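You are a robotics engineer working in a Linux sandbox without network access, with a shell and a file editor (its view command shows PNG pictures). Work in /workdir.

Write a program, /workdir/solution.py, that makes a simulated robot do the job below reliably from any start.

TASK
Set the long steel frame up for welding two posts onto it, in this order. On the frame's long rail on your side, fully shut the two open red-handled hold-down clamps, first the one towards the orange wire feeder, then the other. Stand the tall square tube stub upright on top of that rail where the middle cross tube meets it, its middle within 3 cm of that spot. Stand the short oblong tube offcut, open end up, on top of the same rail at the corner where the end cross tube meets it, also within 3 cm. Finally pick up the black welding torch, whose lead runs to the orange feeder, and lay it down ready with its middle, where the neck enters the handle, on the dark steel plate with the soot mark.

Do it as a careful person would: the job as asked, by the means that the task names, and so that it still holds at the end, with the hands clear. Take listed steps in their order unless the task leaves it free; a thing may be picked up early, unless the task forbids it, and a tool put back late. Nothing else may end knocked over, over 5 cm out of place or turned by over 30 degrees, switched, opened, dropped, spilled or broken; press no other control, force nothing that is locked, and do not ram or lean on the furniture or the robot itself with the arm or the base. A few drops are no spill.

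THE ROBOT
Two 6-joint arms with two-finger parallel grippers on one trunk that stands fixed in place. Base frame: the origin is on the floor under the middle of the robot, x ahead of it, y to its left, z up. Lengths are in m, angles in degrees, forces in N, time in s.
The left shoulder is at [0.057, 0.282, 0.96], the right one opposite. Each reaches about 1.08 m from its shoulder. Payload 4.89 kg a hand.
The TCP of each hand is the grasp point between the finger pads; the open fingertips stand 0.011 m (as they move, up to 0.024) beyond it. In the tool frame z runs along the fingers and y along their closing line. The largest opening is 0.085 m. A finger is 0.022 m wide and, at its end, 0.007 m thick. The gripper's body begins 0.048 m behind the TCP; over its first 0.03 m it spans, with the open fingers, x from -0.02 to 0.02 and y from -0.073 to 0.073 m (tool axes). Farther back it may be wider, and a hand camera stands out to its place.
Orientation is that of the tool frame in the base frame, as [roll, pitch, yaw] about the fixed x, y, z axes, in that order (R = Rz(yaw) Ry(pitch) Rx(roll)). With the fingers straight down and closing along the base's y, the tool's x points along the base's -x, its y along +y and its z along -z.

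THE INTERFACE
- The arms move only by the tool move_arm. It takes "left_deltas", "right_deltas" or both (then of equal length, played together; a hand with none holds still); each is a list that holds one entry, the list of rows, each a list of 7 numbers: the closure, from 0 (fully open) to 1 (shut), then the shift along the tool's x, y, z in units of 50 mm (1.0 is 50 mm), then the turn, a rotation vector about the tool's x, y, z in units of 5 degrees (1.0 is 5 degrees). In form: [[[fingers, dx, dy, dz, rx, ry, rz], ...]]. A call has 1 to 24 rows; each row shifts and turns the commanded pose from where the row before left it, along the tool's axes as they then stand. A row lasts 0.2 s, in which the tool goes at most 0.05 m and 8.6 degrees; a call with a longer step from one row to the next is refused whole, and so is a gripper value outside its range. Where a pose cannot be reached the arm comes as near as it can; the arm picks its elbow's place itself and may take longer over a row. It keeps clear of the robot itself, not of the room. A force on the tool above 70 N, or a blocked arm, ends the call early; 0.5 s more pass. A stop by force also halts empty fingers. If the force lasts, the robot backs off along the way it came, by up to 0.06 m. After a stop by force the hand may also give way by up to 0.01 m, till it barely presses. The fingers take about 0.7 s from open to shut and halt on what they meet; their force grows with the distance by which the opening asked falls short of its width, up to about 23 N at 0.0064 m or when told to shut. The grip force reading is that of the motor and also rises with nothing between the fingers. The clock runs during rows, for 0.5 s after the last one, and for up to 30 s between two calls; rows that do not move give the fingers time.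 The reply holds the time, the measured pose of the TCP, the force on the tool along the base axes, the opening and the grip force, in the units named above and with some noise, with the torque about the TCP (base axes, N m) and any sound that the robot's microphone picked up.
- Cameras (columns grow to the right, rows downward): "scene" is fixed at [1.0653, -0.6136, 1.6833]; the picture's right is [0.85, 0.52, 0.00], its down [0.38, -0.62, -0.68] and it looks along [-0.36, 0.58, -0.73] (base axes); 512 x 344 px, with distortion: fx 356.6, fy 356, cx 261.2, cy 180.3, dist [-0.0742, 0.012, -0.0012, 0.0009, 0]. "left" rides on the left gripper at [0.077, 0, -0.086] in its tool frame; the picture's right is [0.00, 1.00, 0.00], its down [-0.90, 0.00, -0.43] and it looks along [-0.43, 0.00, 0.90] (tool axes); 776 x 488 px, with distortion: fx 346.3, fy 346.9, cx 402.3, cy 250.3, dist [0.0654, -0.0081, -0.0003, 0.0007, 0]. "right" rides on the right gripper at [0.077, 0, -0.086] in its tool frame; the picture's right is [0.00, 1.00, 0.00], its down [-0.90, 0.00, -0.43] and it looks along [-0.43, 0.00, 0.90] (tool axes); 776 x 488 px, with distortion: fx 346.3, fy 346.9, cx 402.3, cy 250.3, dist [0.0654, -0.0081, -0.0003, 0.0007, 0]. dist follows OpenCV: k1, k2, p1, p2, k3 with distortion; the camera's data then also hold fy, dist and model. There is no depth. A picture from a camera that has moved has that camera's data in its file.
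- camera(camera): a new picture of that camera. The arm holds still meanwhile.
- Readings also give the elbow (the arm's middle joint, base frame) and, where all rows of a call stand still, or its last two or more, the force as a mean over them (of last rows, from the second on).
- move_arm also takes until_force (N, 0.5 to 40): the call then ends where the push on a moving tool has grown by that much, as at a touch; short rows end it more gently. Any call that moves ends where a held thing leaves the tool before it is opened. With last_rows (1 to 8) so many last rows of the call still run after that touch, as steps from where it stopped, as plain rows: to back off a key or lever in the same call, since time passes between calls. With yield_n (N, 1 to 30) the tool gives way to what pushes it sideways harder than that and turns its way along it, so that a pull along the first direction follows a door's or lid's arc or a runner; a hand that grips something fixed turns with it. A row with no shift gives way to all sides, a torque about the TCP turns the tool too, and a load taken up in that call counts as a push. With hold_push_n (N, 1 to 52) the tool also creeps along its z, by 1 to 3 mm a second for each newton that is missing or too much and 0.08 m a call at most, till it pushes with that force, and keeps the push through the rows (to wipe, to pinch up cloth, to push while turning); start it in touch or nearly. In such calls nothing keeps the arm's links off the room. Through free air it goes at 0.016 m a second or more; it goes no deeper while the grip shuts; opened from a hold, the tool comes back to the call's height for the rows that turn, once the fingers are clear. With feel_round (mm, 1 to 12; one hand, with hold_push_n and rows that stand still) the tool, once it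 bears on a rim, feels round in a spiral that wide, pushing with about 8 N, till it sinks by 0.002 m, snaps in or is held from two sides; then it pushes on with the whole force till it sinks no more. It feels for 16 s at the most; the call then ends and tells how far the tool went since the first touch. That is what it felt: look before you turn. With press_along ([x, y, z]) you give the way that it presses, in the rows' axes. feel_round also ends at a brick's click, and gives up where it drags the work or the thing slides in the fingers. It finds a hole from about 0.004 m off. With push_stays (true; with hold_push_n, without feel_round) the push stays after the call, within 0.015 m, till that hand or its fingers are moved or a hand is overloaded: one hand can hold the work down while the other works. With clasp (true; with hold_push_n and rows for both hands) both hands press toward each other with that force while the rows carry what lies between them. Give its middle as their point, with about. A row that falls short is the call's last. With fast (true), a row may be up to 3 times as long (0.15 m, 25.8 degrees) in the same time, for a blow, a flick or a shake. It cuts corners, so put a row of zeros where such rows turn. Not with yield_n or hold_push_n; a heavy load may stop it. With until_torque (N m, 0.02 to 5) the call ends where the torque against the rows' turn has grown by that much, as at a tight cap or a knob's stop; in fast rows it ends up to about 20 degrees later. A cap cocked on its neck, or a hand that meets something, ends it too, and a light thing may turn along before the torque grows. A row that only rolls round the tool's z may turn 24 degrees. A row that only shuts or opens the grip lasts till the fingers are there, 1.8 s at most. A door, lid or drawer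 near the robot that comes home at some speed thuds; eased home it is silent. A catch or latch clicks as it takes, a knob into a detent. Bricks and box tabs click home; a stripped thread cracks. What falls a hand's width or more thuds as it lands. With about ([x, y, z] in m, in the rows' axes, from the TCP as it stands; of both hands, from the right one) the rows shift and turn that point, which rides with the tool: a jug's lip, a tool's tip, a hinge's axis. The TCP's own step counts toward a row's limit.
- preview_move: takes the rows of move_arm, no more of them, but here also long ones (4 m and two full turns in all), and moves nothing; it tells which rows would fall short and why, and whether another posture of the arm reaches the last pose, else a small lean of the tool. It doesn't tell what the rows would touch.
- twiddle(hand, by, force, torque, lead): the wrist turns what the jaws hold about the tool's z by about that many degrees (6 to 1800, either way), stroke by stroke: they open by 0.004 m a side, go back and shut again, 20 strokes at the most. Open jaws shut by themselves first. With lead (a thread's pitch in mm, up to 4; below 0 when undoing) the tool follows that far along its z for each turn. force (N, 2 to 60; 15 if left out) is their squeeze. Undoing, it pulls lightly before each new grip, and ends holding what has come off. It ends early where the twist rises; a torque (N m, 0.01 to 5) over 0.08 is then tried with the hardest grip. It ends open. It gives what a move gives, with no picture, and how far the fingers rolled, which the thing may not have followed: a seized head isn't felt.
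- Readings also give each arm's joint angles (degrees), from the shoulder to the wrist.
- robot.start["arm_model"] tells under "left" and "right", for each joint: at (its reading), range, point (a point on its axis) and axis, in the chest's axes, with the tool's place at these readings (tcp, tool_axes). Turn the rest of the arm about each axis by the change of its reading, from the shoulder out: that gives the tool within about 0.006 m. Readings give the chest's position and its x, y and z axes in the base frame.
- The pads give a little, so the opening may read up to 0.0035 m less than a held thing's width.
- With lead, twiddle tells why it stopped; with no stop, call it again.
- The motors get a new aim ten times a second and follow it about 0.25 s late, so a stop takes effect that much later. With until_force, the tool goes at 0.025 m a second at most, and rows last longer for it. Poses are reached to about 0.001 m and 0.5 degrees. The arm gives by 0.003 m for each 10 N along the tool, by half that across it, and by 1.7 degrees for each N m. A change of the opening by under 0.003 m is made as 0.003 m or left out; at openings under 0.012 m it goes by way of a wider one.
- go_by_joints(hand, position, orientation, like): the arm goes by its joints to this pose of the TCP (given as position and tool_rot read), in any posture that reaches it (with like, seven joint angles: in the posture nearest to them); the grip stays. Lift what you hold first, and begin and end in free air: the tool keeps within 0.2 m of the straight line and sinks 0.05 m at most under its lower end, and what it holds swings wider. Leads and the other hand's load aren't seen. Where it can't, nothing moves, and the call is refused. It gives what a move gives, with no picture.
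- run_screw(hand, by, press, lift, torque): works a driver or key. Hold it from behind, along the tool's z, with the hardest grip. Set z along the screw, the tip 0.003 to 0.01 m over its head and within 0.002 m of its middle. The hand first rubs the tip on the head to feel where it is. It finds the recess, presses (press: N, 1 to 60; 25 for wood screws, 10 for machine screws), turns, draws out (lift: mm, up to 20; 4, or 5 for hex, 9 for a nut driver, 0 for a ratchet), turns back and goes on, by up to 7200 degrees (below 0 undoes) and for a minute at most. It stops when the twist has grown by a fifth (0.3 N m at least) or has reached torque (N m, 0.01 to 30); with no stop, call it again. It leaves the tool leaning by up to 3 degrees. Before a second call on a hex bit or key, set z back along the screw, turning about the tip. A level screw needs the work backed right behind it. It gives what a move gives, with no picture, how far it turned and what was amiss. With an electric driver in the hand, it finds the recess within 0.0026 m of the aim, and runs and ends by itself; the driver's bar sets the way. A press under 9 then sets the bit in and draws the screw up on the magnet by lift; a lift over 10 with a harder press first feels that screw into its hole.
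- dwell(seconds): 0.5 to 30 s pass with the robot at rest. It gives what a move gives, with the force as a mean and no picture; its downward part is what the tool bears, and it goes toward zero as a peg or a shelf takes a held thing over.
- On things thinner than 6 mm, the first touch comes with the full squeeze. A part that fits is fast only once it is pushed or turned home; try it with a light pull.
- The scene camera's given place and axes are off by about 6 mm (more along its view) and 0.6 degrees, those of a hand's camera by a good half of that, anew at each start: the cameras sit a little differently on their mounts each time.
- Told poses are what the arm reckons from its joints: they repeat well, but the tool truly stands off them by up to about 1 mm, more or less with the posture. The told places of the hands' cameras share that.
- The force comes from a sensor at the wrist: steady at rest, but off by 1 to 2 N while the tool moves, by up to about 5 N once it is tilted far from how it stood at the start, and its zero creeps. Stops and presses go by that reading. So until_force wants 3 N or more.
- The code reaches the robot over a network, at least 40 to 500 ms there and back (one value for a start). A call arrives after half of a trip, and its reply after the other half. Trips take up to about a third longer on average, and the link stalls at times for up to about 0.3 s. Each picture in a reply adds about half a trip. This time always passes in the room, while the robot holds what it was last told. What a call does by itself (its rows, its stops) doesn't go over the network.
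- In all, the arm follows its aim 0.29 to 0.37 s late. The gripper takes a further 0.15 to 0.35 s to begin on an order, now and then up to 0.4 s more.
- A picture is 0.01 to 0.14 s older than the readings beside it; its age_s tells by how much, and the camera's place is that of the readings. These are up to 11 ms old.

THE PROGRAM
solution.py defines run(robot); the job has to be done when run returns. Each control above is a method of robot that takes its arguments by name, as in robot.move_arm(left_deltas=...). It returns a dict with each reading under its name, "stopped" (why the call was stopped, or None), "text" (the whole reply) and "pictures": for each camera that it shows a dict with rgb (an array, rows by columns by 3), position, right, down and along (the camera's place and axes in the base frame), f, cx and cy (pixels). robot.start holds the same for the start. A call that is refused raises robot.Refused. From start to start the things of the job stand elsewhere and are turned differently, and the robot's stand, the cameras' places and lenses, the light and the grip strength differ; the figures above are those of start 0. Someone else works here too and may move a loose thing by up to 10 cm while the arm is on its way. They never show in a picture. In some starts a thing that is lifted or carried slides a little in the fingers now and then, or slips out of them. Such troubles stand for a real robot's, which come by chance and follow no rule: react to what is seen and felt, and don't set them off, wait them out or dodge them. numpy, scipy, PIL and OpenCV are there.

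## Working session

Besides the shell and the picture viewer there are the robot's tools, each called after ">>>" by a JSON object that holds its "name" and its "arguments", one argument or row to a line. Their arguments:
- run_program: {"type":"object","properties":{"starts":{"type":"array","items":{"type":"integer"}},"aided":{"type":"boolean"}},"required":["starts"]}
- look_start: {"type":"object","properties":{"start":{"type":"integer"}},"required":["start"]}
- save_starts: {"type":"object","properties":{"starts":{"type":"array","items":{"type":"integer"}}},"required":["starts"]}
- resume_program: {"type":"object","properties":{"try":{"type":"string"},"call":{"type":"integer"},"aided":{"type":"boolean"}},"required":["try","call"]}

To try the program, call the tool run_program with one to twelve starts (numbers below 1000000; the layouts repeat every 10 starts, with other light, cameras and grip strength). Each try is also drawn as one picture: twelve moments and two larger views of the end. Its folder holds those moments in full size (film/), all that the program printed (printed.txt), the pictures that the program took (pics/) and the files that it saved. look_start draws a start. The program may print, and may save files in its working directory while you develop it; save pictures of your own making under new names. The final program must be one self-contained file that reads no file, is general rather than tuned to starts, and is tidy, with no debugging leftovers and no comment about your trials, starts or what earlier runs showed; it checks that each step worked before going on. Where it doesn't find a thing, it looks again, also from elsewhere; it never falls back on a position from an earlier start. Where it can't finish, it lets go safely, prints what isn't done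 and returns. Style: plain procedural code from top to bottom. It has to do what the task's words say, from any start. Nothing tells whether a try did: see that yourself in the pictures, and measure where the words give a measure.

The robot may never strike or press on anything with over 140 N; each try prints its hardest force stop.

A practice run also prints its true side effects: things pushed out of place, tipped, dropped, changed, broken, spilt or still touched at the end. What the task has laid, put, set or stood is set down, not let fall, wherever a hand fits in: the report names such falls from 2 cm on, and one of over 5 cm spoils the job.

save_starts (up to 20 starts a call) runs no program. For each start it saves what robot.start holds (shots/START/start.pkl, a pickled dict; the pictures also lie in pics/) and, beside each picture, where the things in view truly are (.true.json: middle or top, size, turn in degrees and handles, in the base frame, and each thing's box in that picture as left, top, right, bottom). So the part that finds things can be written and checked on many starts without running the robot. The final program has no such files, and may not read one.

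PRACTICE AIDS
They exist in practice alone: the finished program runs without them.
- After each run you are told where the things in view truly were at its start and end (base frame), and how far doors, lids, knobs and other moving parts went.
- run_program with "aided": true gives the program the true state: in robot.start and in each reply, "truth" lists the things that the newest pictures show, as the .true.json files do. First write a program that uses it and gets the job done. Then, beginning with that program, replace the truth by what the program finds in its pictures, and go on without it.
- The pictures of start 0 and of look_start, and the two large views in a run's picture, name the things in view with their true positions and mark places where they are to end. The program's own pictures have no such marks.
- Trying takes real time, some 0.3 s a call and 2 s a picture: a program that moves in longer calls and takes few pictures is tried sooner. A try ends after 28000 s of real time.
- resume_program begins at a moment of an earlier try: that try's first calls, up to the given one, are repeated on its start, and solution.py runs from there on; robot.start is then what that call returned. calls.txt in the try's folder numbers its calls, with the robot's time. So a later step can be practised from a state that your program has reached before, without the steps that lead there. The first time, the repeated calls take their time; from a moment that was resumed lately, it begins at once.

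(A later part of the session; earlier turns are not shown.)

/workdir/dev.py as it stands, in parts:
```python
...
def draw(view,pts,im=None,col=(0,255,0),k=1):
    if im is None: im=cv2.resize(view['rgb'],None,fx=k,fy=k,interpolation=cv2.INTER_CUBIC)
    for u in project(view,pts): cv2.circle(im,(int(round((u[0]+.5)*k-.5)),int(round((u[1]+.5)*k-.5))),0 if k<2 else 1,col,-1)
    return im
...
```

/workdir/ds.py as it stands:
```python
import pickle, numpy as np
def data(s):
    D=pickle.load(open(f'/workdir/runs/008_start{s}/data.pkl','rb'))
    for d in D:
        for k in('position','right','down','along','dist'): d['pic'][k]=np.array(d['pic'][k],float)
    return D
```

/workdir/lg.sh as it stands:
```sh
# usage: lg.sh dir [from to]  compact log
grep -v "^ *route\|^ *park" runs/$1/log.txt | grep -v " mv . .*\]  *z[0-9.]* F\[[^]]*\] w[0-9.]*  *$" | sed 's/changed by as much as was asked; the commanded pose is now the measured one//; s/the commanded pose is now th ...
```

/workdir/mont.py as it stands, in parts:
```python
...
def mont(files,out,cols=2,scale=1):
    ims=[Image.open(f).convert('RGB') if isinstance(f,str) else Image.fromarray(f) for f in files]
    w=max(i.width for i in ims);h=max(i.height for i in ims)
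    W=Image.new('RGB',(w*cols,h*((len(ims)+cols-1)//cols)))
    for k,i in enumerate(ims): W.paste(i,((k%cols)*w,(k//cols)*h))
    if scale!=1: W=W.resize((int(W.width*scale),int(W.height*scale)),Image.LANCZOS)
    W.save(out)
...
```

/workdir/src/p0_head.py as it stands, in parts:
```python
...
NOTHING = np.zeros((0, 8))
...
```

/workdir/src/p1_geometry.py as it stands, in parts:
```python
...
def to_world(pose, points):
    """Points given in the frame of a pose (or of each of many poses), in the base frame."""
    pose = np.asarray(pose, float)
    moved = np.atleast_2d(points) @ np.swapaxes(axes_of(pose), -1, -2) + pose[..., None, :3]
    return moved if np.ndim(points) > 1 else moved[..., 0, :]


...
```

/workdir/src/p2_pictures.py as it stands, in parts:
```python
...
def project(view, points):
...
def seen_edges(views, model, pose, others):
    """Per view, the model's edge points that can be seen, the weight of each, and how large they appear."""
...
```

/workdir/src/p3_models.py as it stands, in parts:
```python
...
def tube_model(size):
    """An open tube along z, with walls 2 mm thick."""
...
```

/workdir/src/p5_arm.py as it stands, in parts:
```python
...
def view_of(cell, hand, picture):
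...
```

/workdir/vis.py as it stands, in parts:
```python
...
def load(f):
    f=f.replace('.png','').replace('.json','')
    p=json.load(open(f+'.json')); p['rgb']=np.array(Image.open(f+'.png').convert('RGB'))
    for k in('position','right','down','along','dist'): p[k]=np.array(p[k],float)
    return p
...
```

```bash
cd /workdir && ls runs runs/009_start30 runs/009_start30/pics | head -120; sh lg.sh 009_start30 | grep -v "travel.*True" | sed -n 40,200p
```

```text
runs:
002_start1
003_start0
004_start0
005_start0
006_start0
007_start1
007_start2
007_start3
007_start4
007_start5
007_start6
008_start20
008_start21
008_start22
008_start23
008_start24
008_start25
008_start26
008_start27
008_start28
008_start29
009_start30

runs/009_start30:
calls.pkl
calls.txt
film
film.png
log.txt
pics
printed.txt
solution.py

runs/009_start30/pics:
000_left.json
000_left.png
000_right.json
000_right.png
000_scene.json
000_scene.png
004_left.json
004_left.png
006_left.json
006_left.png
010_right.json
010_right.png
013_right.json
013_right.png
018_left.json
018_left.png
038_left.json
038_left.png
039_left.json
039_left.png
046_right.json
046_right.png
066_right.json
066_right.png
067_right.json
067_right.png
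071_right.json
071_right.png
073_right.json
073_right.png
076_right.json
076_right.png
080_left.json
080_left.png
082_left.json
082_left.png
084_left.json
084_left.png
089_right.json
089_right.png
092_right.json
092_right.png
094_right.json
094_right.png
101_right.json
101_right.png
103_right.json
103_right.png
106_right.json
106_right.png
109_left.json
109_left.png
112_left.json
112_left.png
114_left.json
114_left.png
119_right.json
119_right.png
121_right.json
121_right.png
124_right.json
124_right.png
130_right.json
130_right.png
133_right.json
133_right.png
135_right.json
135_right.png
138_left.json
138_left.png
141_left.json
141_left.png
143_left.json
143_left.png
148_right.json
148_right.png
150_right.json
150_right.png
152_right.json
152_right.png
159_right.json
159_right.png
161_right.json
161_right.png
163_right.json
  #67 PIC left stub[0.653, -0.445, 0.8]/85.0/0 offcut[0.656, -0.139, 0.777]/-135.0/0 torch[0.707, 0.364, 0.773]/44.0/103
 stand_tube stub -> False 142s
  plan_tube stub -> (right [0.654 -0.448 0.799 -4 0.000 0.015 0.015 0.040] [0.000 0.000 -0.004 0.000 -36 0.015 0.015 0.040] 0.070)
  move_tube -> None
   pick_tube stub right [0.654 -0.448 0.799 -4 0.000 0.015 0.015 0.040] [0.000 0.000 -0.004 0.000 -36 0.015 0.015 0.040] 0.070 -> None
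    #71 PIC right stub[0.653, -0.445, 0.8]/85.0/0 offcut[0.656, -0.139, 0.777]/-135.0/0 torch[0.707, 0.364, 0.773]/44.0/103
    search -> ([0.659 -0.446 0.799 -5 0.000] 0.841 80.169)
    #72 mv r t141 [0.630 -0.444 0.839] z0.8392 F[-0.9, 0.2, -0.3] w0.0705 uf10  
    #73 PIC right stub[0.653, -0.445, 0.8]/85.0/0 offcut[0.656, -0.139, 0.777]/-135.0/0 torch[0.707, 0.364, 0.773]/44.0/103
    search -> ([0.662 -0.446 0.799 -6 0.000] 0.815 77.784)
    #74 mv r t144 [0.660 -0.446 0.802] z0.8020 F[-0.7, 0.4, -0.3] w0.0705 uf10  
    #75 PIC right stub[0.653, -0.445, 0.8]/85.0/0 offcut[0.656, -0.139, 0.777]/-135.0/0 torch[0.707, 0.364, 0.773]/44.0/103
    search -> ([0.657 -0.444 0.799 -0.518 0.000] 0.876 41.800)
  survey (stub) -> True 17s{torch:[0.670 0.315 0.761 -88 0.000] plate:[0.715 0.009 0.759 65 0.000 0.075 0.045 0.002] stub:[0.654 -0.448 0.799 -4 0.000 0.015 0.015 0.040] offcut:[0.656 -0.141 0.775 44 0.000 0.01
   #81 PIC right stub[0.653, -0.446, 0.8]/85.0/0 offcut[0.656, -0.139, 0.777]/-135.0/0 torch[0.707, 0.364, 0.773]/44.0/103
   #83 PIC right stub[0.653, -0.446, 0.8]/85.0/0 offcut[0.656, -0.139, 0.777]/-135.0/0 torch[0.707, 0.364, 0.773]/44.0/103
   #85 PIC right stub[0.653, -0.446, 0.8]/85.0/0 offcut[0.656, -0.139, 0.777]/-135.0/0 torch[0.707, 0.364, 0.773]/44.0/103
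   #88 PIC left stub[0.653, -0.446, 0.8]/85.0/0 offcut[0.656, -0.139, 0.777]/-135.0/0 torch[0.707, 0.364, 0.773]/44.0/103
   #90 PIC left stub[0.653, -0.446, 0.8]/85.0/0 offcut[0.656, -0.139, 0.777]/-135.0/0 torch[0.707, 0.364, 0.773]/44.0/103
   #92 PIC left stub[0.653, -0.446, 0.8]/85.0/0 offcut[0.656, -0.139, 0.777]/-135.0/0 torch[0.707, 0.364, 0.773]/44.0/103
  plan_tube stub -> (right [0.654 -0.448 0.799 -4 0.000 0.015 0.015 0.040] [0.000 0.000 -0.004 0.000 -36 0.015 0.015 0.040] 0.070)
  move_tube -> None
   pick_tube stub right [0.654 -0.448 0.799 -4 0.000 0.015 0.015 0.040] [0.000 0.000 -0.004 0.000 -36 0.015 0.015 0.040] 0.070 -> None
    #96 PIC right stub[0.653, -0.446, 0.8]/85.0/0 offcut[0.656, -0.139, 0.777]/-135.0/0 torch[0.707, 0.364, 0.773]/44.0/103
    search -> ([0.658 -0.447 0.799 -6 0.000] 0.832 80.156)
    #97 mv r t199 [0.630 -0.444 0.839] z0.8392 F[-0.5, 0.0, -0.6] w0.0705 uf10  
    #98 PIC right stub[0.653, -0.446, 0.8]/85.0/0 offcut[0.656, -0.139, 0.777]/-135.0/0 torch[0.707, 0.364, 0.773]/44.0/103
    search -> ([0.663 -0.447 0.799 -6 0.000] 0.805 77.806)
    #99 mv r t203 [0.661 -0.447 0.802] z0.8017 F[-0.4, 0.6, 0.0] w0.0705 uf10  
    #100 PIC right stub[0.653, -0.446, 0.8]/85.0/0 offcut[0.656, -0.139, 0.777]/-135.0/0 torch[0.707, 0.364, 0.773]/44.0/103
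    search -> ([0.657 -0.446 0.799 -9 0.000] 0.878 40.859)
  survey (stub) -> True 16s{torch:[0.670 0.315 0.761 -88 0.000] plate:[0.715 0.009 0.759 65 0.000 0.075 0.045 0.002] stub:[0.655 -0.449 0.799 -4 0.000 0.015 0.015 0.040] offcut:[0.656 -0.142 0.775 44 0.000 0.01
   #106 PIC right stub[0.653, -0.446, 0.8]/85.0/0 offcut[0.656, -0.139, 0.777]/-135.0/0 torch[0.707, 0.364, 0.773]/44.0/103
   #108 PIC right stub[0.653, -0.446, 0.8]/85.0/0 offcut[0.656, -0.139, 0.777]/-135.0/0 torch[0.707, 0.364, 0.773]/44.0/103
   #110 PIC right stub[0.653, -0.446, 0.8]/85.0/0 offcut[0.656, -0.139, 0.777]/-135.0/0 torch[0.707, 0.364, 0.773]/44.0/103
   #113 PIC left stub[0.653, -0.446, 0.8]/85.0/0 offcut[0.656, -0.139, 0.777]/-135.0/0 torch[0.707, 0.364, 0.773]/44.0/103
   #115 PIC left stub[0.653, -0.446, 0.8]/85.0/0 offcut[0.656, -0.139, 0.777]/-135.0/0 torch[0.707, 0.364, 0.773]/44.0/103
   #117 PIC left stub[0.653, -0.446, 0.8]/85.0/0 offcut[0.656, -0.139, 0.777]/-135.0/0 torch[0.707, 0.364, 0.773]/44.0/103
  plan_tube stub -> (right [0.655 -0.449 0.799 -4 0.000 0.015 0.015 0.040] [0.000 0.000 -0.004 0.000 -36 0.015 0.015 0.040] 0.070)
  move_tube -> None
   pick_tube stub right [0.655 -0.449 0.799 -4 0.000 0.015 0.015 0.040] [0.000 0.000 -0.004 0.000 -36 0.015 0.015 0.040] 0.070 -> None
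    #121 PIC right stub[0.653, -0.446, 0.8]/85.0/0 offcut[0.656, -0.139, 0.777]/-135.0/0 torch[0.707, 0.364, 0.773]/44.0/103
    search -> ([0.660 -0.447 0.799 -5 0.000] 0.843 80.209)
    #122 mv r t257 [0.632 -0.445 0.839] z0.8387 F[-1.5, 0.7, -0.5] w0.0705 uf10  
    #123 PIC right stub[0.653, -0.446, 0.8]/85.0/0 offcut[0.656, -0.139, 0.777]/-135.0/0 torch[0.707, 0.364, 0.773]/44.0/103
    search -> ([0.663 -0.447 0.799 -6 0.000] 0.804 77.789)
    #124 mv r t260 [0.660 -0.447 0.802] z0.8023 F[-0.2, 0.2, -0.3] w0.0705 uf10  
    #125 PIC right stub[0.653, -0.446, 0.8]/85.0/0 offcut[0.656, -0.139, 0.777]/-135.0/0 torch[0.707, 0.364, 0.773]/44.0/103
    search -> ([0.657 -0.445 0.799 2 0.000] 0.889 61.600)
  survey (stub) -> True 17s{torch:[0.670 0.315 0.761 -88 0.000] plate:[0.715 0.009 0.759 65 0.000 0.075 0.045 0.002] stub:[0.654 -0.449 0.799 -4 0.000 0.015 0.015 0.040] offcut:[0.656 -0.141 0.775 44 0.000 0.01
   #131 PIC right stub[0.653, -0.447, 0.8]/85.0/0 offcut[0.656, -0.139, 0.777]/-135.0/0 torch[0.707, 0.364, 0.773]/44.0/103
   #133 PIC right stub[0.653, -0.447, 0.8]/85.0/0 offcut[0.656, -0.139, 0.777]/-135.0/0 torch[0.707, 0.364, 0.773]/44.0/103
   #135 PIC right stub[0.653, -0.447, 0.8]/85.0/0 offcut[0.656, -0.139, 0.777]/-135.0/0 torch[0.707, 0.364, 0.773]/44.0/103
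   #138 PIC left stub[0.653, -0.447, 0.8]/85.0/0 offcut[0.656, -0.139, 0.777]/-135.0/0 torch[0.707, 0.364, 0.773]/44.0/103
   #140 PIC left stub[0.653, -0.447, 0.8]/85.0/0 offcut[0.656, -0.139, 0.777]/-135.0/0 torch[0.707, 0.364, 0.773]/44.0/103
   #142 PIC left stub[0.653, -0.447, 0.8]/85.0/0 offcut[0.656, -0.139, 0.777]/-135.0/0 torch[0.707, 0.364, 0.773]/44.0/103
  plan_tube stub -> (right [0.654 -0.449 0.799 -4 0.000 0.015 0.015 0.040] [0.000 0.000 -0.004 0.000 -36 0.015 0.015 0.040] 0.070)
  move_tube -> None 3s
   pick_tube stub right [0.654 -0.449 0.799 -4 0.000 0.015 0.015 0.040] [0.000 0.000 -0.004 0.000 -36 0.015 0.015 0.040] 0.070 -> [0.657 -0.446 0.799 -0.018 0.000 0.015 0.015 0.040]
    #146 PIC right stub[0.653, -0.447, 0.8]/85.0/0 offcut[0.656, -0.139, 0.777]/-135.0/0 torch[0.707, 0.364, 0.773]/44.0/103
    search -> ([0.658 -0.448 0.799 -5 0.000] 0.832 80.168)
    #147 mv r t315 [0.630 -0.445 0.839] z0.8391 F[-0.3, 0.7, -0.5] w0.0699 uf10  
    #148 PIC right stub[0.653, -0.447, 0.8]/85.0/0 offcut[0.656, -0.139, 0.777]/-135.0/0 torch[0.707, 0.364, 0.773]/44.0/103
    search -> ([0.662 -0.448 0.799 -6 0.000] 0.826 77.794)
    #149 mv r t319 [0.659 -0.448 0.802] z0.8025 F[-0.3, 0.5, 0.1] w0.0699 uf10  
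    #150 PIC right stub[0.653, -0.447, 0.8]/85.0/0 offcut[0.656, -0.139, 0.777]/-135.0/0 torch[0.707, 0.364, 0.773]/44.0/103
    search -> ([0.657 -0.446 0.799 -0.018 0.000] 0.876 42.773)
   seen_in_hand right [0.000 0.000 -0.004 0.000 -36 0.015 0.015 0.040] -> [-0.003 0.000 -0.008 0.000 -33 0.015 0.015 0.040]
    #153 PIC right stub[0.653, -0.447, 0.845]/85.0/0 offcut[0.656, -0.139, 0.777]/-135.0/0 torch[0.707, 0.364, 0.773]/44.0/103
    search -> ([-0.003 0.000 -0.008 0.000 -33] 0.861 44.744)
    search -> ([-0.003 -0.000 -0.010 0.000 -31] 0.868 44.287)
   set_tube_down stub right [-0.003 0.000 -0.008 0.000 -33 0.015 0.015 0.040] -> True
    seen_in_hand right [-0.003 0.000 -0.008 0.000 -33 0.015 0.015 0.040] -> [-0.003 0.000 -0.007 0.000 -30 0.015 0.015 0.040]
     #156 PIC right stub[0.888, -0.051, 1.02]/91.0/3 offcut[0.656, -0.139, 0.777]/-135.0/0 torch[0.707, 0.364, 0.773]/44.0/103
     search -> ([-0.003 0.000 -0.007 0.000 -30] 0.764 43.497)
     search -> ([-0.003 0.000 -0.007 0.000 -30] 0.764 43.497)
    #157 mv r t336 [0.897 -0.048 0.983] z0.9832 F[-0.2, 1.1, 0.8] w0.0364 uf4 STOP the commanded pose now lies on the row's line, as far along as the tool got 
    seen_in_hand right [-0.003 0.000 -0.007 0.000 -30 0.015 0.015 0.040] -> [-0.003 0.000 -0.008 0.000 -32 0.015 0.015 0.040]
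     #158 PIC right stub[0.891, -0.049, 0.981]/91.0/6 offcut[0.656, -0.139, 0.777]/-135.0/0 torch[0.707, 0.364, 0.773]/44.0/103
     search -> ([-0.003 0.000 -0.008 0.000 -32] 0.718 44.395)
     search -> ([-0.003 0.000 -0.008 0.000 -32] 0.718 44.395)
   #160 mv r t340 [0.856 -0.049 1.052] z1.0525 F[-0.4, 0.7, 0.3] w0.0551   ['heard: thud']
   #161 PIC right stub[0.787, 0.125, 0.776]/-59.0/90 offcut[0.656, -0.139, 0.777]/-135.0/0 torch[0.707, 0.364, 0.773]/44.0/103
   search -> ([0.900 -0.062 0.977 -17 0.000] 0.269 102.041)
  survey (stub) -> True 16s{torch:[0.670 0.315 0.761 -88 0.000] plate:[0.715 0.009 0.759 65 0.000 0.075 0.045 0.002] stub:[0.788 0.124 0.772 31 90 0.015 0.015 0.040] offcut:[0.656 -0.141 0.775 44 0.000 0.015 0.
   #164 PIC right stub[0.787, 0.125, 0.775]/-59.0/90 offcut[0.656, -0.139, 0.777]/-135.0/0 torch[0.707, 0.364, 0.773]/44.0/103
   #166 PIC right stub[0.787, 0.125, 0.775]/-59.0/90 offcut[0.656, -0.139, 0.777]/-135.0/0 torch[0.707, 0.364, 0.773]/44.0/103
   #168 PIC right stub[0.787, 0.125, 0.775]/-59.0/90 offcut[0.656, -0.139, 0.777]/-135.0/0 torch[0.707, 0.364, 0.773]/44.0/103
   #171 PIC left stub[0.787, 0.125, 0.775]/-59.0/90 offcut[0.656, -0.139, 0.777]/-135.0/0 torch[0.707, 0.364, 0.773]/44.0/103
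   #173 PIC left stub[0.787, 0.125, 0.775]/-59.0/90 offcut[0.656, -0.139, 0.777]/-135.0/0 torch[0.707, 0.364, 0.773]/44.0/103
   #175 PIC left stub[0.787, 0.125, 0.775]/-59.0/90 offcut[0.656, -0.139, 0.777]/-135.0/0 torch[0.707, 0.364, 0.773]/44.0/103
  plan_tube stub -> (left [0.788 0.124 0.772 211 -90 0.015 0.015 0.040] [0.000 0.000 -0.020 0.000 -62 0.015 0.015 0.040] 0.050)
  move_tube -> None 3s
   pick_tube stub left [0.788 0.124 0.772 211 -90 0.015 0.015 0.040] [0.000 0.000 -0.020 0.000 -62 0.015 0.015 0.040] 0.050 -> [0.787 0.124 0.772 211 -90 0.015 0.015 0.040]
    #179 PIC left stub[0.787, 0.125, 0.775]/-59.0/90 offcut[0.656, -0.139, 0.777]/-135.0/0 torch[0.707, 0.364, 0.773]/44.0/103
    search -> ([0.787 0.125 0.772 211 -90] 0.796 62.918)
    #180 mv l t388 [0.761 0.109 0.830] z0.8299 F[0.1, -0.7, -0.3] w0.0499 uf10  
    #181 PIC left stub[0.787, 0.125, 0.775]/-59.0/90 offcut[0.656, -0.139, 0.777]/-135.0/0 torch[0.707, 0.364, 0.773]/44.0/103
    search -> ([0.787 0.124 0.772 211 -90] 0.747 62.580)
    #182 mv l t391 [0.779 0.119 0.791] z0.7906 F[0.1, -0.2, -0.2] w0.0499 uf10  
    #183 PIC left stub[0.787, 0.125, 0.775]/-59.0/90 offcut[0.656, -0.139, 0.777]/-135.0/0 torch[0.707, 0.364, 0.773]/44.0/103
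    search -> ([0.787 0.124 0.772 211 -90] 0.715 62.322)
   seen_in_hand left [0.000 0.000 -0.020 0.000 -62 0.015 0.015 0.040] -> [-0.001 0.000 -0.021 0.000 -54 0.015 0.015 0.040]
    #186 PIC left stub[0.772, 0.116, 0.83]/-59.0/90 offcut[0.656, -0.139, 0.777]/-135.0/0 torch[0.707, 0.364, 0.773]/44.0/103
    search -> ([-0.001 0.000 -0.021 0.000 -54] 0.761 42.679)
    search -> ([0.019 -0.000 -0.027 0.000 -88] 0.545 72.382)
   set_tube_down stub left [-0.001 0.000 -0.021 0.000 -54 0.015 0.015 0.040] -> True
    seen_in_hand left [-0.001 0.000 -0.021 0.000 -54 0.015 0.015 0.040] -> [-0.001 0.000 -0.025 0.000 -63 0.015 0.015 0.040]
     #189 PIC left stub[0.895, -0.048, 1.014]/90.0/173 offcut[0.656, -0.139, 0.777]/-135.0/0 torch[0.707, 0.364, 0.773]/44.0/103
     search -> ([-0.001 0.000 -0.025 0.000 -63] 0.573 55.500)
     search -> ([0.001 0.000 -0.040 0.000 -76] 0.581 73.740)
    #190 mv l t409 [0.875 -0.050 0.991] z0.9906 F[0.9, -0.2, 0.6] w0.0299 uf4 STOP the commanded pose now lies on the row's line, as far along as the tool got 
    seen_in_hand left [-0.001 0.000 -0.025 0.000 -63 0.015 0.015 0.040] -> [-0.000 -0.000 -0.044 0.000 -77 0.015 0.015 0.040]
     #191 PIC left stub[0.891, -0.049, 0.98]/90.0/179 offcut[0.656, -0.139, 0.777]/-135.0/0 torch[0.707, 0.364, 0.773]/44.0/103
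     search -> ([0.003 -0.000 -0.039 0.000 -68] 0.592 58.173)
     search -> ([-0.000 -0.000 -0.044 0.000 -77] 0.665 77.503)
    seen_in_hand left [-0.000 -0.000 -0.044 0.000 -77 0.015 0.015 0.040] -> [-0.003 -0.001 -0.038 0.000 -77 0.015 0.015 0.040]
     #194 PIC left stub[0.872, -0.048, 1.016]/91.0/165 offcut[0.656, -0.139, 0.777]/-135.0/0 torch[0.707, 0.364, 0.773]/44.0/103
     search -> ([-0.003 -0.001 -0.038 0.000 -77] 0.675 71.972)
     search -> ([-0.002 -0.000 -0.042 0.000 -78] 0.675 77.584)
    #195 mv l t416 [0.861 -0.048 0.987] z0.9873 F[0.6, -0.3, 0.1] w0.0299 uf4 STOP the commanded pose now lies on the row's line, as far along as the tool got 
    seen_in_hand left [-0.003 -0.001 -0.038 0.000 -77 0.015 0.015 0.040] -> [-0.000 0.000 -0.042 0.000 -76 0.015 0.015 0.040]
     #196 PIC left stub[0.879, -0.048, 0.981]/90.0/165 offcut[0.656, -0.139, 0.777]/-135.0/0 torch[0.707, 0.364, 0.773]/44.0/103
     search -> ([-0.000 0.000 -0.042 0.000 -76] 0.608 75.761)
     search -> ([0.000 0.000 -0.043 0.000 -76] 0.616 77.593)
   #199 PIC left stub[0.707, -0.122, 0.792]/-131.0/62 offcut[0.653, -0.142, 0.777]/-139.0/0 torch[0.707, 0.364, 0.773]/44.0/103
   search -> ([0.907 -0.062 0.977 15 0.000] 0.212 85.706)
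  survey (stub) -> False 62s{torch:[0.670 0.315 0.761 -88 0.000] plate:[0.715 0.009 0.759 65 0.000 0.075 0.045 0.002] offcut:[0.654 -0.144 0.775 41 0.000 0.015 0.030 0.018]}
   #202 PIC left stub[0.707, -0.122, 0.792]/-131.0/62 offcut[0.653, -0.142, 0.777]/-139.0/0 torch[0.707, 0.364, 0.773]/44.0/103
   #204 PIC left stub[0.707, -0.122, 0.792]/-131.0/62 offcut[0.653, -0.142, 0.777]/-139.0/0 torch[0.707, 0.364, 0.773]/44.0/103
   #206 PIC left stub[0.707, -0.122, 0.792]/-131.0/62 offcut[0.653, -0.142, 0.777]/-139.0/0 torch[0.707, 0.364, 0.773]/44.0/103
   #209 PIC right stub[0.707, -0.122, 0.792]/-131.0/62 offcut[0.653, -0.142, 0.777]/-139.0/0 torch[0.707, 0.364, 0.773]/44.0/103
   #211 PIC right stub[0.707, -0.122, 0.792]/-131.0/62 offcut[0.653, -0.142, 0.777]/-139.0/0 torch[0.707, 0.364, 0.773]/44.0/103
   #213 PIC right stub[0.707, -0.122, 0.792]/-131.0/62 offcut[0.653, -0.142, 0.777]/-139.0/0 torch[0.707, 0.364, 0.773]/44.0/103
   #215 PIC right stub[0.707, -0.122, 0.792]/-131.0/62 offcut[0.653, -0.142, 0.777]/-139.0/0 torch[0.707, 0.364, 0.773]/44.0/103
   #217 PIC right stub[0.707, -0.122, 0.792]/-131.0/62 offcut[0.653, -0.142, 0.777]/-139.0/0 torch[0.707, 0.364, 0.773]/44.0/103
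   #219 PIC right stub[0.707, -0.122, 0.792]/-131.0/62 offcut[0.653, -0.142, 0.777]/-139.0/0 torch[0.707, 0.364, 0.773]/44.0/103
   #221 PIC right stub[0.707, -0.122, 0.792]/-131.0/62 offcut[0.653, -0.142, 0.777]/-139.0/0 torch[0.707, 0.364, 0.773]/44.0/103
   #224 PIC left stub[0.707, -0.122, 0.792]/-131.0/62 offcut[0.653, -0.142, 0.777]/-139.0/0 torch[0.707, 0.364, 0.773]/44.0/103
   #226 PIC left stub[0.707, -0.122, 0.792]/-131.0/62 offcut[0.653, -0.142, 0.777]/-139.0/0 torch[0.707, 0.364, 0.773]/44.0/103
   #228 PIC left stub[0.707, -0.122, 0.792]/-131.0/62 offcut[0.653, -0.142, 0.777]/-139.0/0 torch[0.707, 0.364, 0.773]/44.0/103
```

```bash
cd /workdir && cat mont.py; python - <<'E'
import json
print(json.dumps(json.load(open('start0/pics/000_scene.true.json')) if __import__('os').path.exists('start0/pics/000_scene.true.json') else '',indent=0)[:100])
import glob
f=sorted(glob.glob('shots/0/*/*scene.true.json')+glob.glob('shots/0/*scene.true.json'))
print(f)
for t in json.load(open(f[0])): print(t)
E
```

```text
import sys
from PIL import Image
def mont(files,out,cols=2,scale=1):
    ims=[Image.open(f).convert('RGB') if isinstance(f,str) else Image.fromarray(f) for f in files]
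    w=max(i.width for i in ims);h=max(i.height for i in ims)
    W=Image.new('RGB',(w*cols,h*((len(ims)+cols-1)//cols)))
    for k,i in enumerate(ims): W.paste(i,((k%cols)*w,(k//cols)*h))
    if scale!=1: W=W.resize((int(W.width*scale),int(W.height*scale)),Image.LANCZOS)
    W.save(out)
if __name__=='__main__': mont(sys.argv[3:],sys.argv[1],int(sys.argv[2]))
""
['shots/0/pics/000_scene.true.json']
time_s
things
```

```bash
cd /workdir && ls runs/009_start30/pics/ | tr '\n' ' ' | cut -c1-100; python mont.py v/a.png 2 runs/009_start30/pics/161_right.png runs/009_start30/pics/163_right.png runs/009_start30/pics/152_right.png runs/009_start30/pics/159_right.png; sed -n 150,175p runs/009_start30/calls.txt | cut -c1-200; python - <<'E'
import json
for t in json.load(open('/workdir/shots/0/pics/000_scene.true.json'))['things']: print(t)
E
```

```text
000_left.json 000_left.png 000_right.json 000_right.png 000_scene.json 000_scene.png 004_left.json 0
150 318.8 s camera
151 320.4 s move_arm
152 322.1 s move_arm
153 322.1 s camera
154 328.8 s move_arm
155 331.7 s move_arm
156 331.7 s camera
157 336.3 s move_arm
158 336.3 s camera
159 337.9 s move_arm
160 339.6 s move_arm
161 339.6 s camera
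162 342.9 s move_arm
163 344.2 s move_arm
164 344.3 s camera
165 346.2 s move_arm
166 346.2 s camera
167 348.2 s move_arm
168 348.3 s camera
169 351.3 s move_arm
170 355.4 s move_arm
171 355.4 s camera
172 357.3 s move_arm
173 357.4 s camera
174 359.3 s move_arm
175 359.3 s camera
{'name': 'plain rail near clamp', 'centre': [0.807, 0.197, 0.984], 'handles': [[0.799, 0.197, 1.0]], 'moves': 'turns', 'axis': [0.0, 1.0, 0.0], 'pivot': [0.815, 0.197, 0.956], 'now': 62.0, 'shut_open': [0.0, 62.0], 'box': [321, 127, 332, 148]}
{'name': 'plain rail far clamp', 'centre': [0.811, -0.284, 0.984], 'handles': [[0.803, -0.284, 1.0]], 'moves': 'turns', 'axis': [0.0, 1.0, 0.0], 'pivot': [0.819, -0.284, 0.956], 'now': 62.0, 'shut_open': [0.0, 62.0], 'box': [230, 245, 247, 268]}
{'name': 'square tube stub', 'centre': [0.653, -0.445, 0.8], 'size': [0.03, 0.03, 0.08], 'yaw': 85.0, 'tilt': 0, 'foot_top_z': [0.76, 0.84], 'box': [145, 298, 168, 326]}
{'name': 'part-welded steel frame', 'centre': [0.999, -0.256, 0.91], 'size': [0.24, 1.511, 0.06], 'yaw': 180.0, 'tilt': 0, 'foot_top_z': [0.88, 0.94], 'box': [207, 107, 445, 367]}
{'name': 'tube offcut', 'centre': [0.656, -0.139, 0.777], 'size': [0.03, 0.06, 0.035], 'yaw': -135.0, 'tilt': 0, 'foot_top_z': [0.76, 0.795], 'box': [220, 222, 234, 245]}
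{'name': 'black welding torch', 'centre': [0.707, 0.364, 0.773], 'size': [0.224, 0.06, 0.394], 'yaw': 44.0, 'tilt': 103, 'foot_top_z': [0.66, 0.885], 'handles': [[0.664, 0.482, 0.783]], 'box': [291, 112, 327, 188]}
{'name': 'wide test plate', 'centre': [0.716, 0.01, 0.762], 'size': [0.15, 0.09, 0.004], 'yaw': -115.0, 'tilt': 0, 'foot_top_z': [0.76, 0.764], 'box': [242, 194, 295, 232]}
{'name': 'plain rail near clamp bar', 'centre': [0.837, 0.197, 0.996], 'moves': 'turns', 'axis': [0.0, -1.0, 0.0], 'pivot': [0.839, 0.197, 0.96], 'now': 90.0, 'shut_open': [0.0, 90.0], 'box': [328, 127, 345, 149]}
{'name': 'plain rail far clamp bar', 'centre': [0.84, -0.284, 0.996], 'moves': 'turns', 'axis': [0.0, -1.0, 0.0], 'pivot': [0.843, -0.284, 0.96], 'now': 90.0, 'shut_open': [0.0, 90.0], 'box': [238, 249, 261, 272]}
{'name': 'used gas nozzle', 'centre': [0.74, 0.179, 0.774], 'size': [0.021, 0.021, 0.056], 'yaw': 44.0, 'tilt': 103, 'foot_top_z': [0.754, 0.794], 'box': [295, 171, 303, 188]}
```

View /workdir/v/a.png

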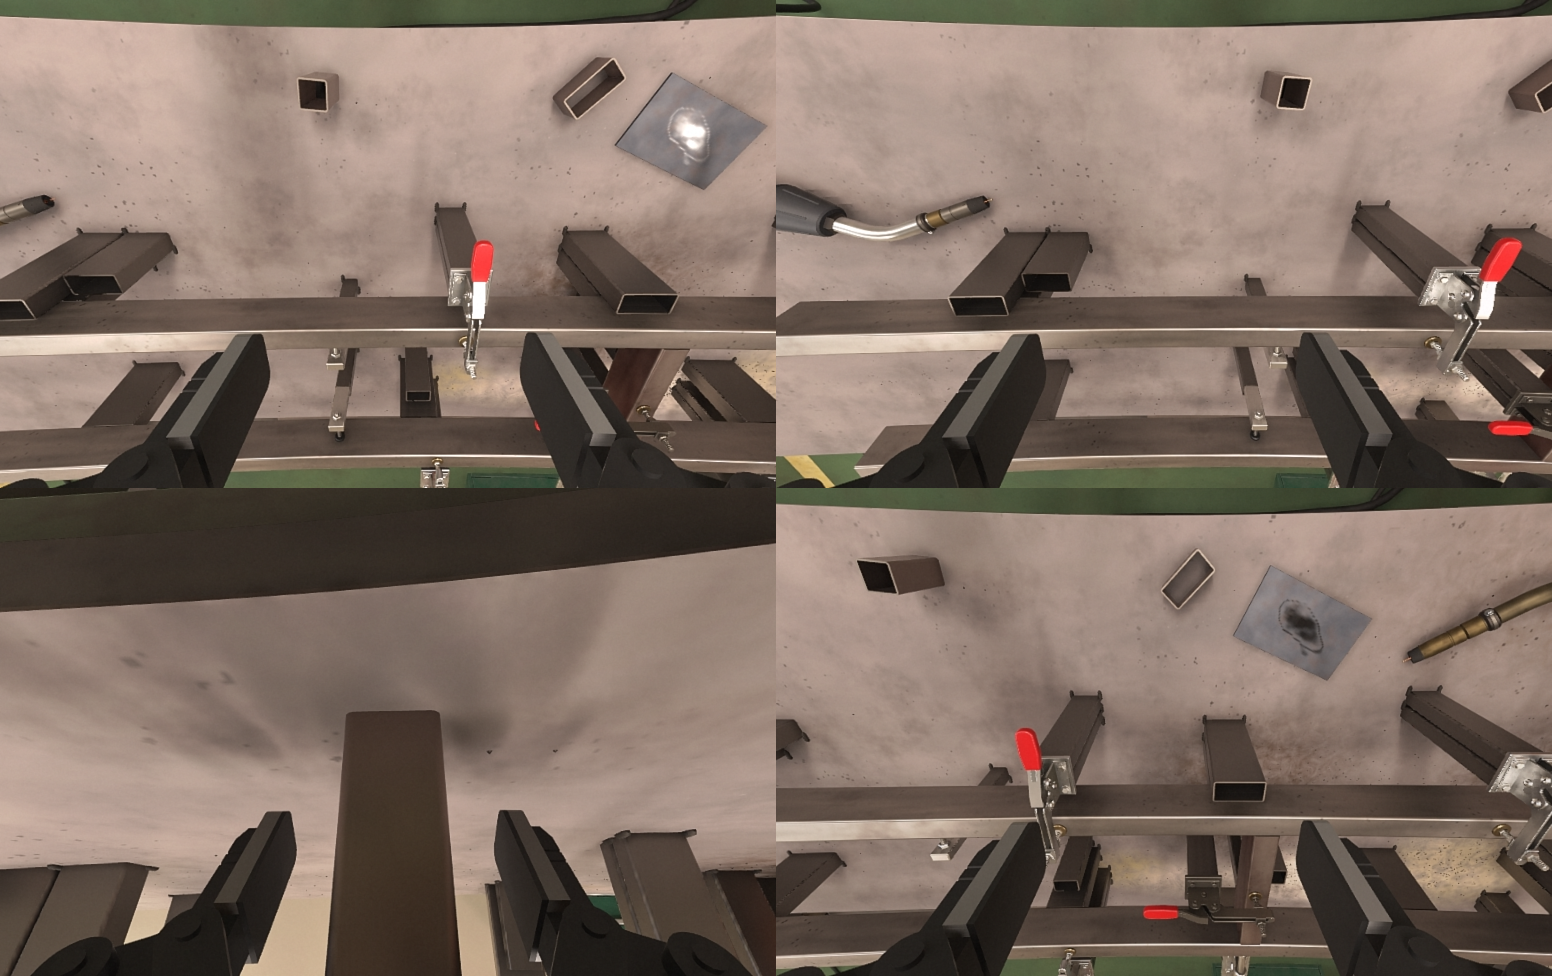

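```bash
cd /workdir && cat > rp.py <<'E'
"""replay helper: pictures of a run with their readings"""
from dev import *
import json, os
from PIL import Image
def load(run):
    calls=pickle.load(open(f'/workdir/runs/{run}/calls.pkl','rb')); meta=calls[-1]; calls=calls[:-1]
    files=[f for f in sorted(glob.glob(f'/workdir/runs/{run}/pics/*.png'),key=lambda f:int(os.path.basename(f).split('_')[0])) if not os.path.basename(f).startswith('000')]
    assert len(files)==len(calls),(len(files),len(calls))
    return {c[0]:(f,c) for f,c in zip(files,calls)},meta
def cellof(rec,meta):
    f,c=rec
    return dict(reading=c[2],offsets=c[3],jig=c[4],things=dict(c[5]),closure={'left':0,'right':0},set_down=set(),**meta)
def viewof(rec,meta):
    f,c=rec; p=json.load(open(f[:-4]+'.json')); p['rgb']=np.array(Image.open(f).convert('RGB'))
    for k in ('position','right','down','along'): p[k]=np.array(p[k])
    return view_of(cellof(rec,meta),c[1],p)
if __name__=='__main__':
    import sys
    R,m=load(sys.argv[1]); ns=[int(a) for a in sys.argv[2:]]
    mont([R[n][0] for n in ns],'/workdir/v/a.png',2 if len(ns)<=4 else 3,1 if len(ns)<=4 else 0.67)
E
python rp.py 009_start30 148 153 156 158 186 191; python - <<'E'
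import sys; sys.path.insert(0,'/workdir')
from rp import *
R,m=load('009_start30')
print(R[153][1][3]); print(m)
for n in (148,150,153,156,158): print(n,R[n][0],{k:v for k,v in R[n][1][2].items() if k.startswith('right') and 'joint' not in k})
E
grep -n "" runs/009_start30/log.txt | sed -n 1,30p | cut -c1-200
```

```text
{'left': array([ 0.0067,  0.0025, -0.0057]), 'right': array([-0.0038,  0.003 , -0.008 ])}
{'mounts': {'left': (array([-0.0777, -0.0005,  0.0869]), array([[ 0.0016,  1.    ,  0.    ],
       [ 0.9021, -0.0015,  0.4314],
       [ 0.4314, -0.0006, -0.9021]])), 'right': (array([-0.0772, -0.0005,  0.0871]), array([[ 0.0014,  1.    ,  0.0005],
       [ 0.9028, -0.0015,  0.4301],
       [ 0.4301, -0.0001, -0.9028]]))}, 'bases': {'left': array([0.0604, 0.4199, 0.9599]), 'right': array([ 0.06  , -0.4201,  0.9599])}}
148 /workdir/runs/009_start30/pics/178_right.png {'right_position': [0.63, -0.4453, 0.8391], 'right_tool_rot': [-179.9, 35.9, 175.6], 'right_wrist_force': [-0.3, 0.7, -0.5], 'right_wrist_torque': [-0.1, -0.09, -0.09], 'right_width': 0.0699, 'right_grip_force': 0.0, 'right_elbow': [0.2351, -0.4758, 1.3429]}
150 /workdir/runs/009_start30/pics/180_right.png {'right_position': [0.6593, -0.4476, 0.8025], 'right_tool_rot': [-179.9, 35.9, 174.0], 'right_wrist_force': [-0.3, 0.5, 0.1], 'right_wrist_torque': [-0.09, -0.03, -0.09], 'right_width': 0.0699, 'right_grip_force': 0.2, 'right_elbow': [0.2861, -0.488, 1.314]}
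153 /workdir/runs/009_start30/pics/183_right.png {'right_position': [0.6594, -0.4476, 0.8476], 'right_tool_rot': [-179.9, 36.0, 174.0], 'right_wrist_force': [-0.2, 0.5, -1.4], 'right_wrist_torque': [-0.09, -0.06, -0.09], 'right_width': 0.0364, 'right_grip_force': 36.1, 'right_elbow': [0.242, -0.4739, 1.3399]}
156 /workdir/runs/009_start30/pics/187_right.png {'right_position': [0.8938, -0.0504, 1.0225], 'right_tool_rot': [179.6, 33.3, 179.7], 'right_wrist_force': [-0.6, 0.4, -1.0], 'right_wrist_torque': [-0.07, -0.09, -0.08], 'right_width': 0.0364, 'right_grip_force': 36.1, 'right_elbow': [0.354, -0.3172, 1.2491]}
158 /workdir/runs/009_start30/pics/189_right.png {'right_position': [0.8967, -0.0483, 0.9832], 'right_tool_rot': [-179.9, 30.4, 180.0], 'right_wrist_force': [-0.2, 1.1, 0.8], 'right_wrist_torque': [-0.13, -0.07, -0.1], 'right_width': 0.0364, 'right_grip_force': 36.5, 'right_elbow': [0.3669, -0.313, 1.2329]}
1: park right -> None
2:  travel right [0.450 -0.500 1.250 0.000 0.000]{tolerance:0.020} -> True
3:   route -> (([0.449 -0.151 1.245 0.000 0.100] [0.450 -0.500 1.245 0.000 0.000] [0.450 -0.500 1.250 0.000 0.000]) -0.464)
4:   #1 mv r t3 [0.450 -0.500 1.250] z1.2496 F[0.5, 0.5, -0.6] w0.0853   
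5: travel left [0.720 0.040 1.200 0.000 15]{tolerance:0.010} -> True
6:  route -> (([0.536 0.165 1.196 -0.000 0.000] [0.720 0.040 1.196 0.000 15] [0.720 0.040 1.200 0.000 15]) -0.364)
7:  #2 mv l t6 [0.720 0.040 1.200] z1.1998 F[-0.5, 0.3, 0.0] w0.0853   
8: #3 PIC left stub[0.653, -0.445, 0.8]/85.0/0 offcut[0.656, -0.139, 0.777]/-135.0/0 torch[0.707, 0.364, 0.773]/44.0/103
9: travel left [0.720 0.280 1.200 0.000 15]{tolerance:0.010} -> True
10:  route -> (([0.720 0.280 1.200 -0.000 15]) -0.363)
11:  #4 mv l t8 [0.720 0.281 1.201] z1.2011 F[0.1, -0.2, 0.2] w0.0853   
12: #5 PIC left stub[0.653, -0.445, 0.8]/85.0/0 offcut[0.656, -0.139, 0.777]/-135.0/0 torch[0.707, 0.364, 0.773]/44.0/103
13: true_up_camera -> None{left:[0.007 0.003 -0.006] right:[0.000 0.000 0.000]}
14:  search -> ([-0.007 -0.003 0.006 0.000 0.000] 0.746 198.637)
15: park left -> None
16:  travel left [0.450 0.500 1.250 0.000 0.000]{tolerance:0.020} -> True
17:   route -> (([0.720 0.281 1.246 0.074 15] [0.450 0.500 1.250 -0.000 0.000]) -0.594)
18:   #6 mv l t12 [0.451 0.499 1.250] z1.2504 F[0.2, 0.1, -0.7] w0.0853   
19: travel right [0.720 -0.120 1.200 0.000 15]{tolerance:0.010} -> True
20:  route -> (([0.720 -0.120 1.245 0.000 15] [0.720 -0.120 1.200 0.000 15]) -0.442)
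21:  #7 mv r t15 [0.720 -0.120 1.200] z1.1995 F[0.0, 0.4, -0.2] w0.0853   
22: #8 PIC right stub[0.653, -0.445, 0.8]/85.0/0 offcut[0.656, -0.139, 0.777]/-135.0/0 torch[0.707, 0.364, 0.773]/44.0/103
23: travel right [0.720 -0.360 1.200 0.000 15]{tolerance:0.010} -> True
24:  route -> (([0.720 -0.360 1.200 -0.000 15]) -0.442)
25:  #9 mv r t18 [0.722 -0.360 1.200] z1.1999 F[-0.1, 0.6, -0.6] w0.0853   
26: #10 PIC right stub[0.653, -0.445, 0.8]/85.0/0 offcut[0.656, -0.139, 0.777]/-135.0/0 torch[0.707, 0.364, 0.773]/44.0/103
27: true_up_camera -> None{left:[0.007 0.003 -0.006] right:[-0.004 0.003 -0.008]}
28:  search -> ([0.004 -0.003 0.008 0.000 0.000] 0.767 202.293)
29: find_jig -> [0.897 -0.049 0.937 -0.018 0.000]
30: shut_clamp near -> True
```

View /workdir/v/a.png

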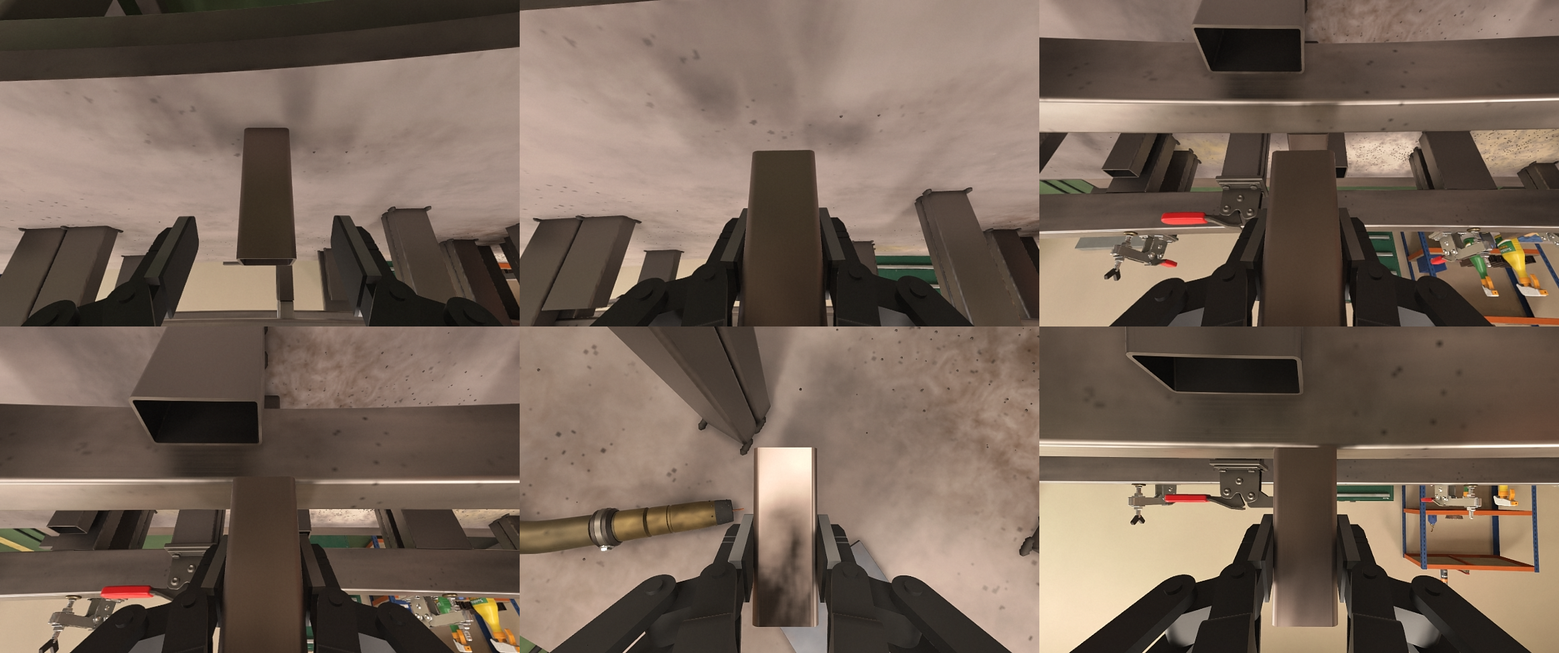

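```bash
cd /workdir && cat > t_ov.py <<'E'
from rp import *
R,m=load('009_start30')
def true(rec,name):
    for t in rec[1][6]:
        if t['name'].endswith(name): return t
ims=[]
for n,pose,k,half in ((146,None,4,70),(148,None,3,125),(186,(0.772,0.116,0.83,211,-90),2,190),(83,None,8,45)):
    v=viewof(R[n],m); t=true(R[n],'stub')
    p=np.r_[t['centre'],t['yaw'],0] if pose is None else np.array(pose,float)
    mod=tube_model((.03,.03,.08))
    e=seen_edges([v],mod,p,NOTHING)[0][1]
    im=draw(v,to_world(p,e[:,:3]),k=k)
    c=project(v,p[:3])*k
    h=half*k
    im=cv2.copyMakeBorder(im,400,400,400,400,0)
    ims.append(im[int(c[1]-h+400):int(c[1]+h+400),int(c[0]-h*.55+400):int(c[0]+h*.55+400)])
mont(ims,'v/a.png',4)
E
python t_ov.py
```

```text
(no output)
```

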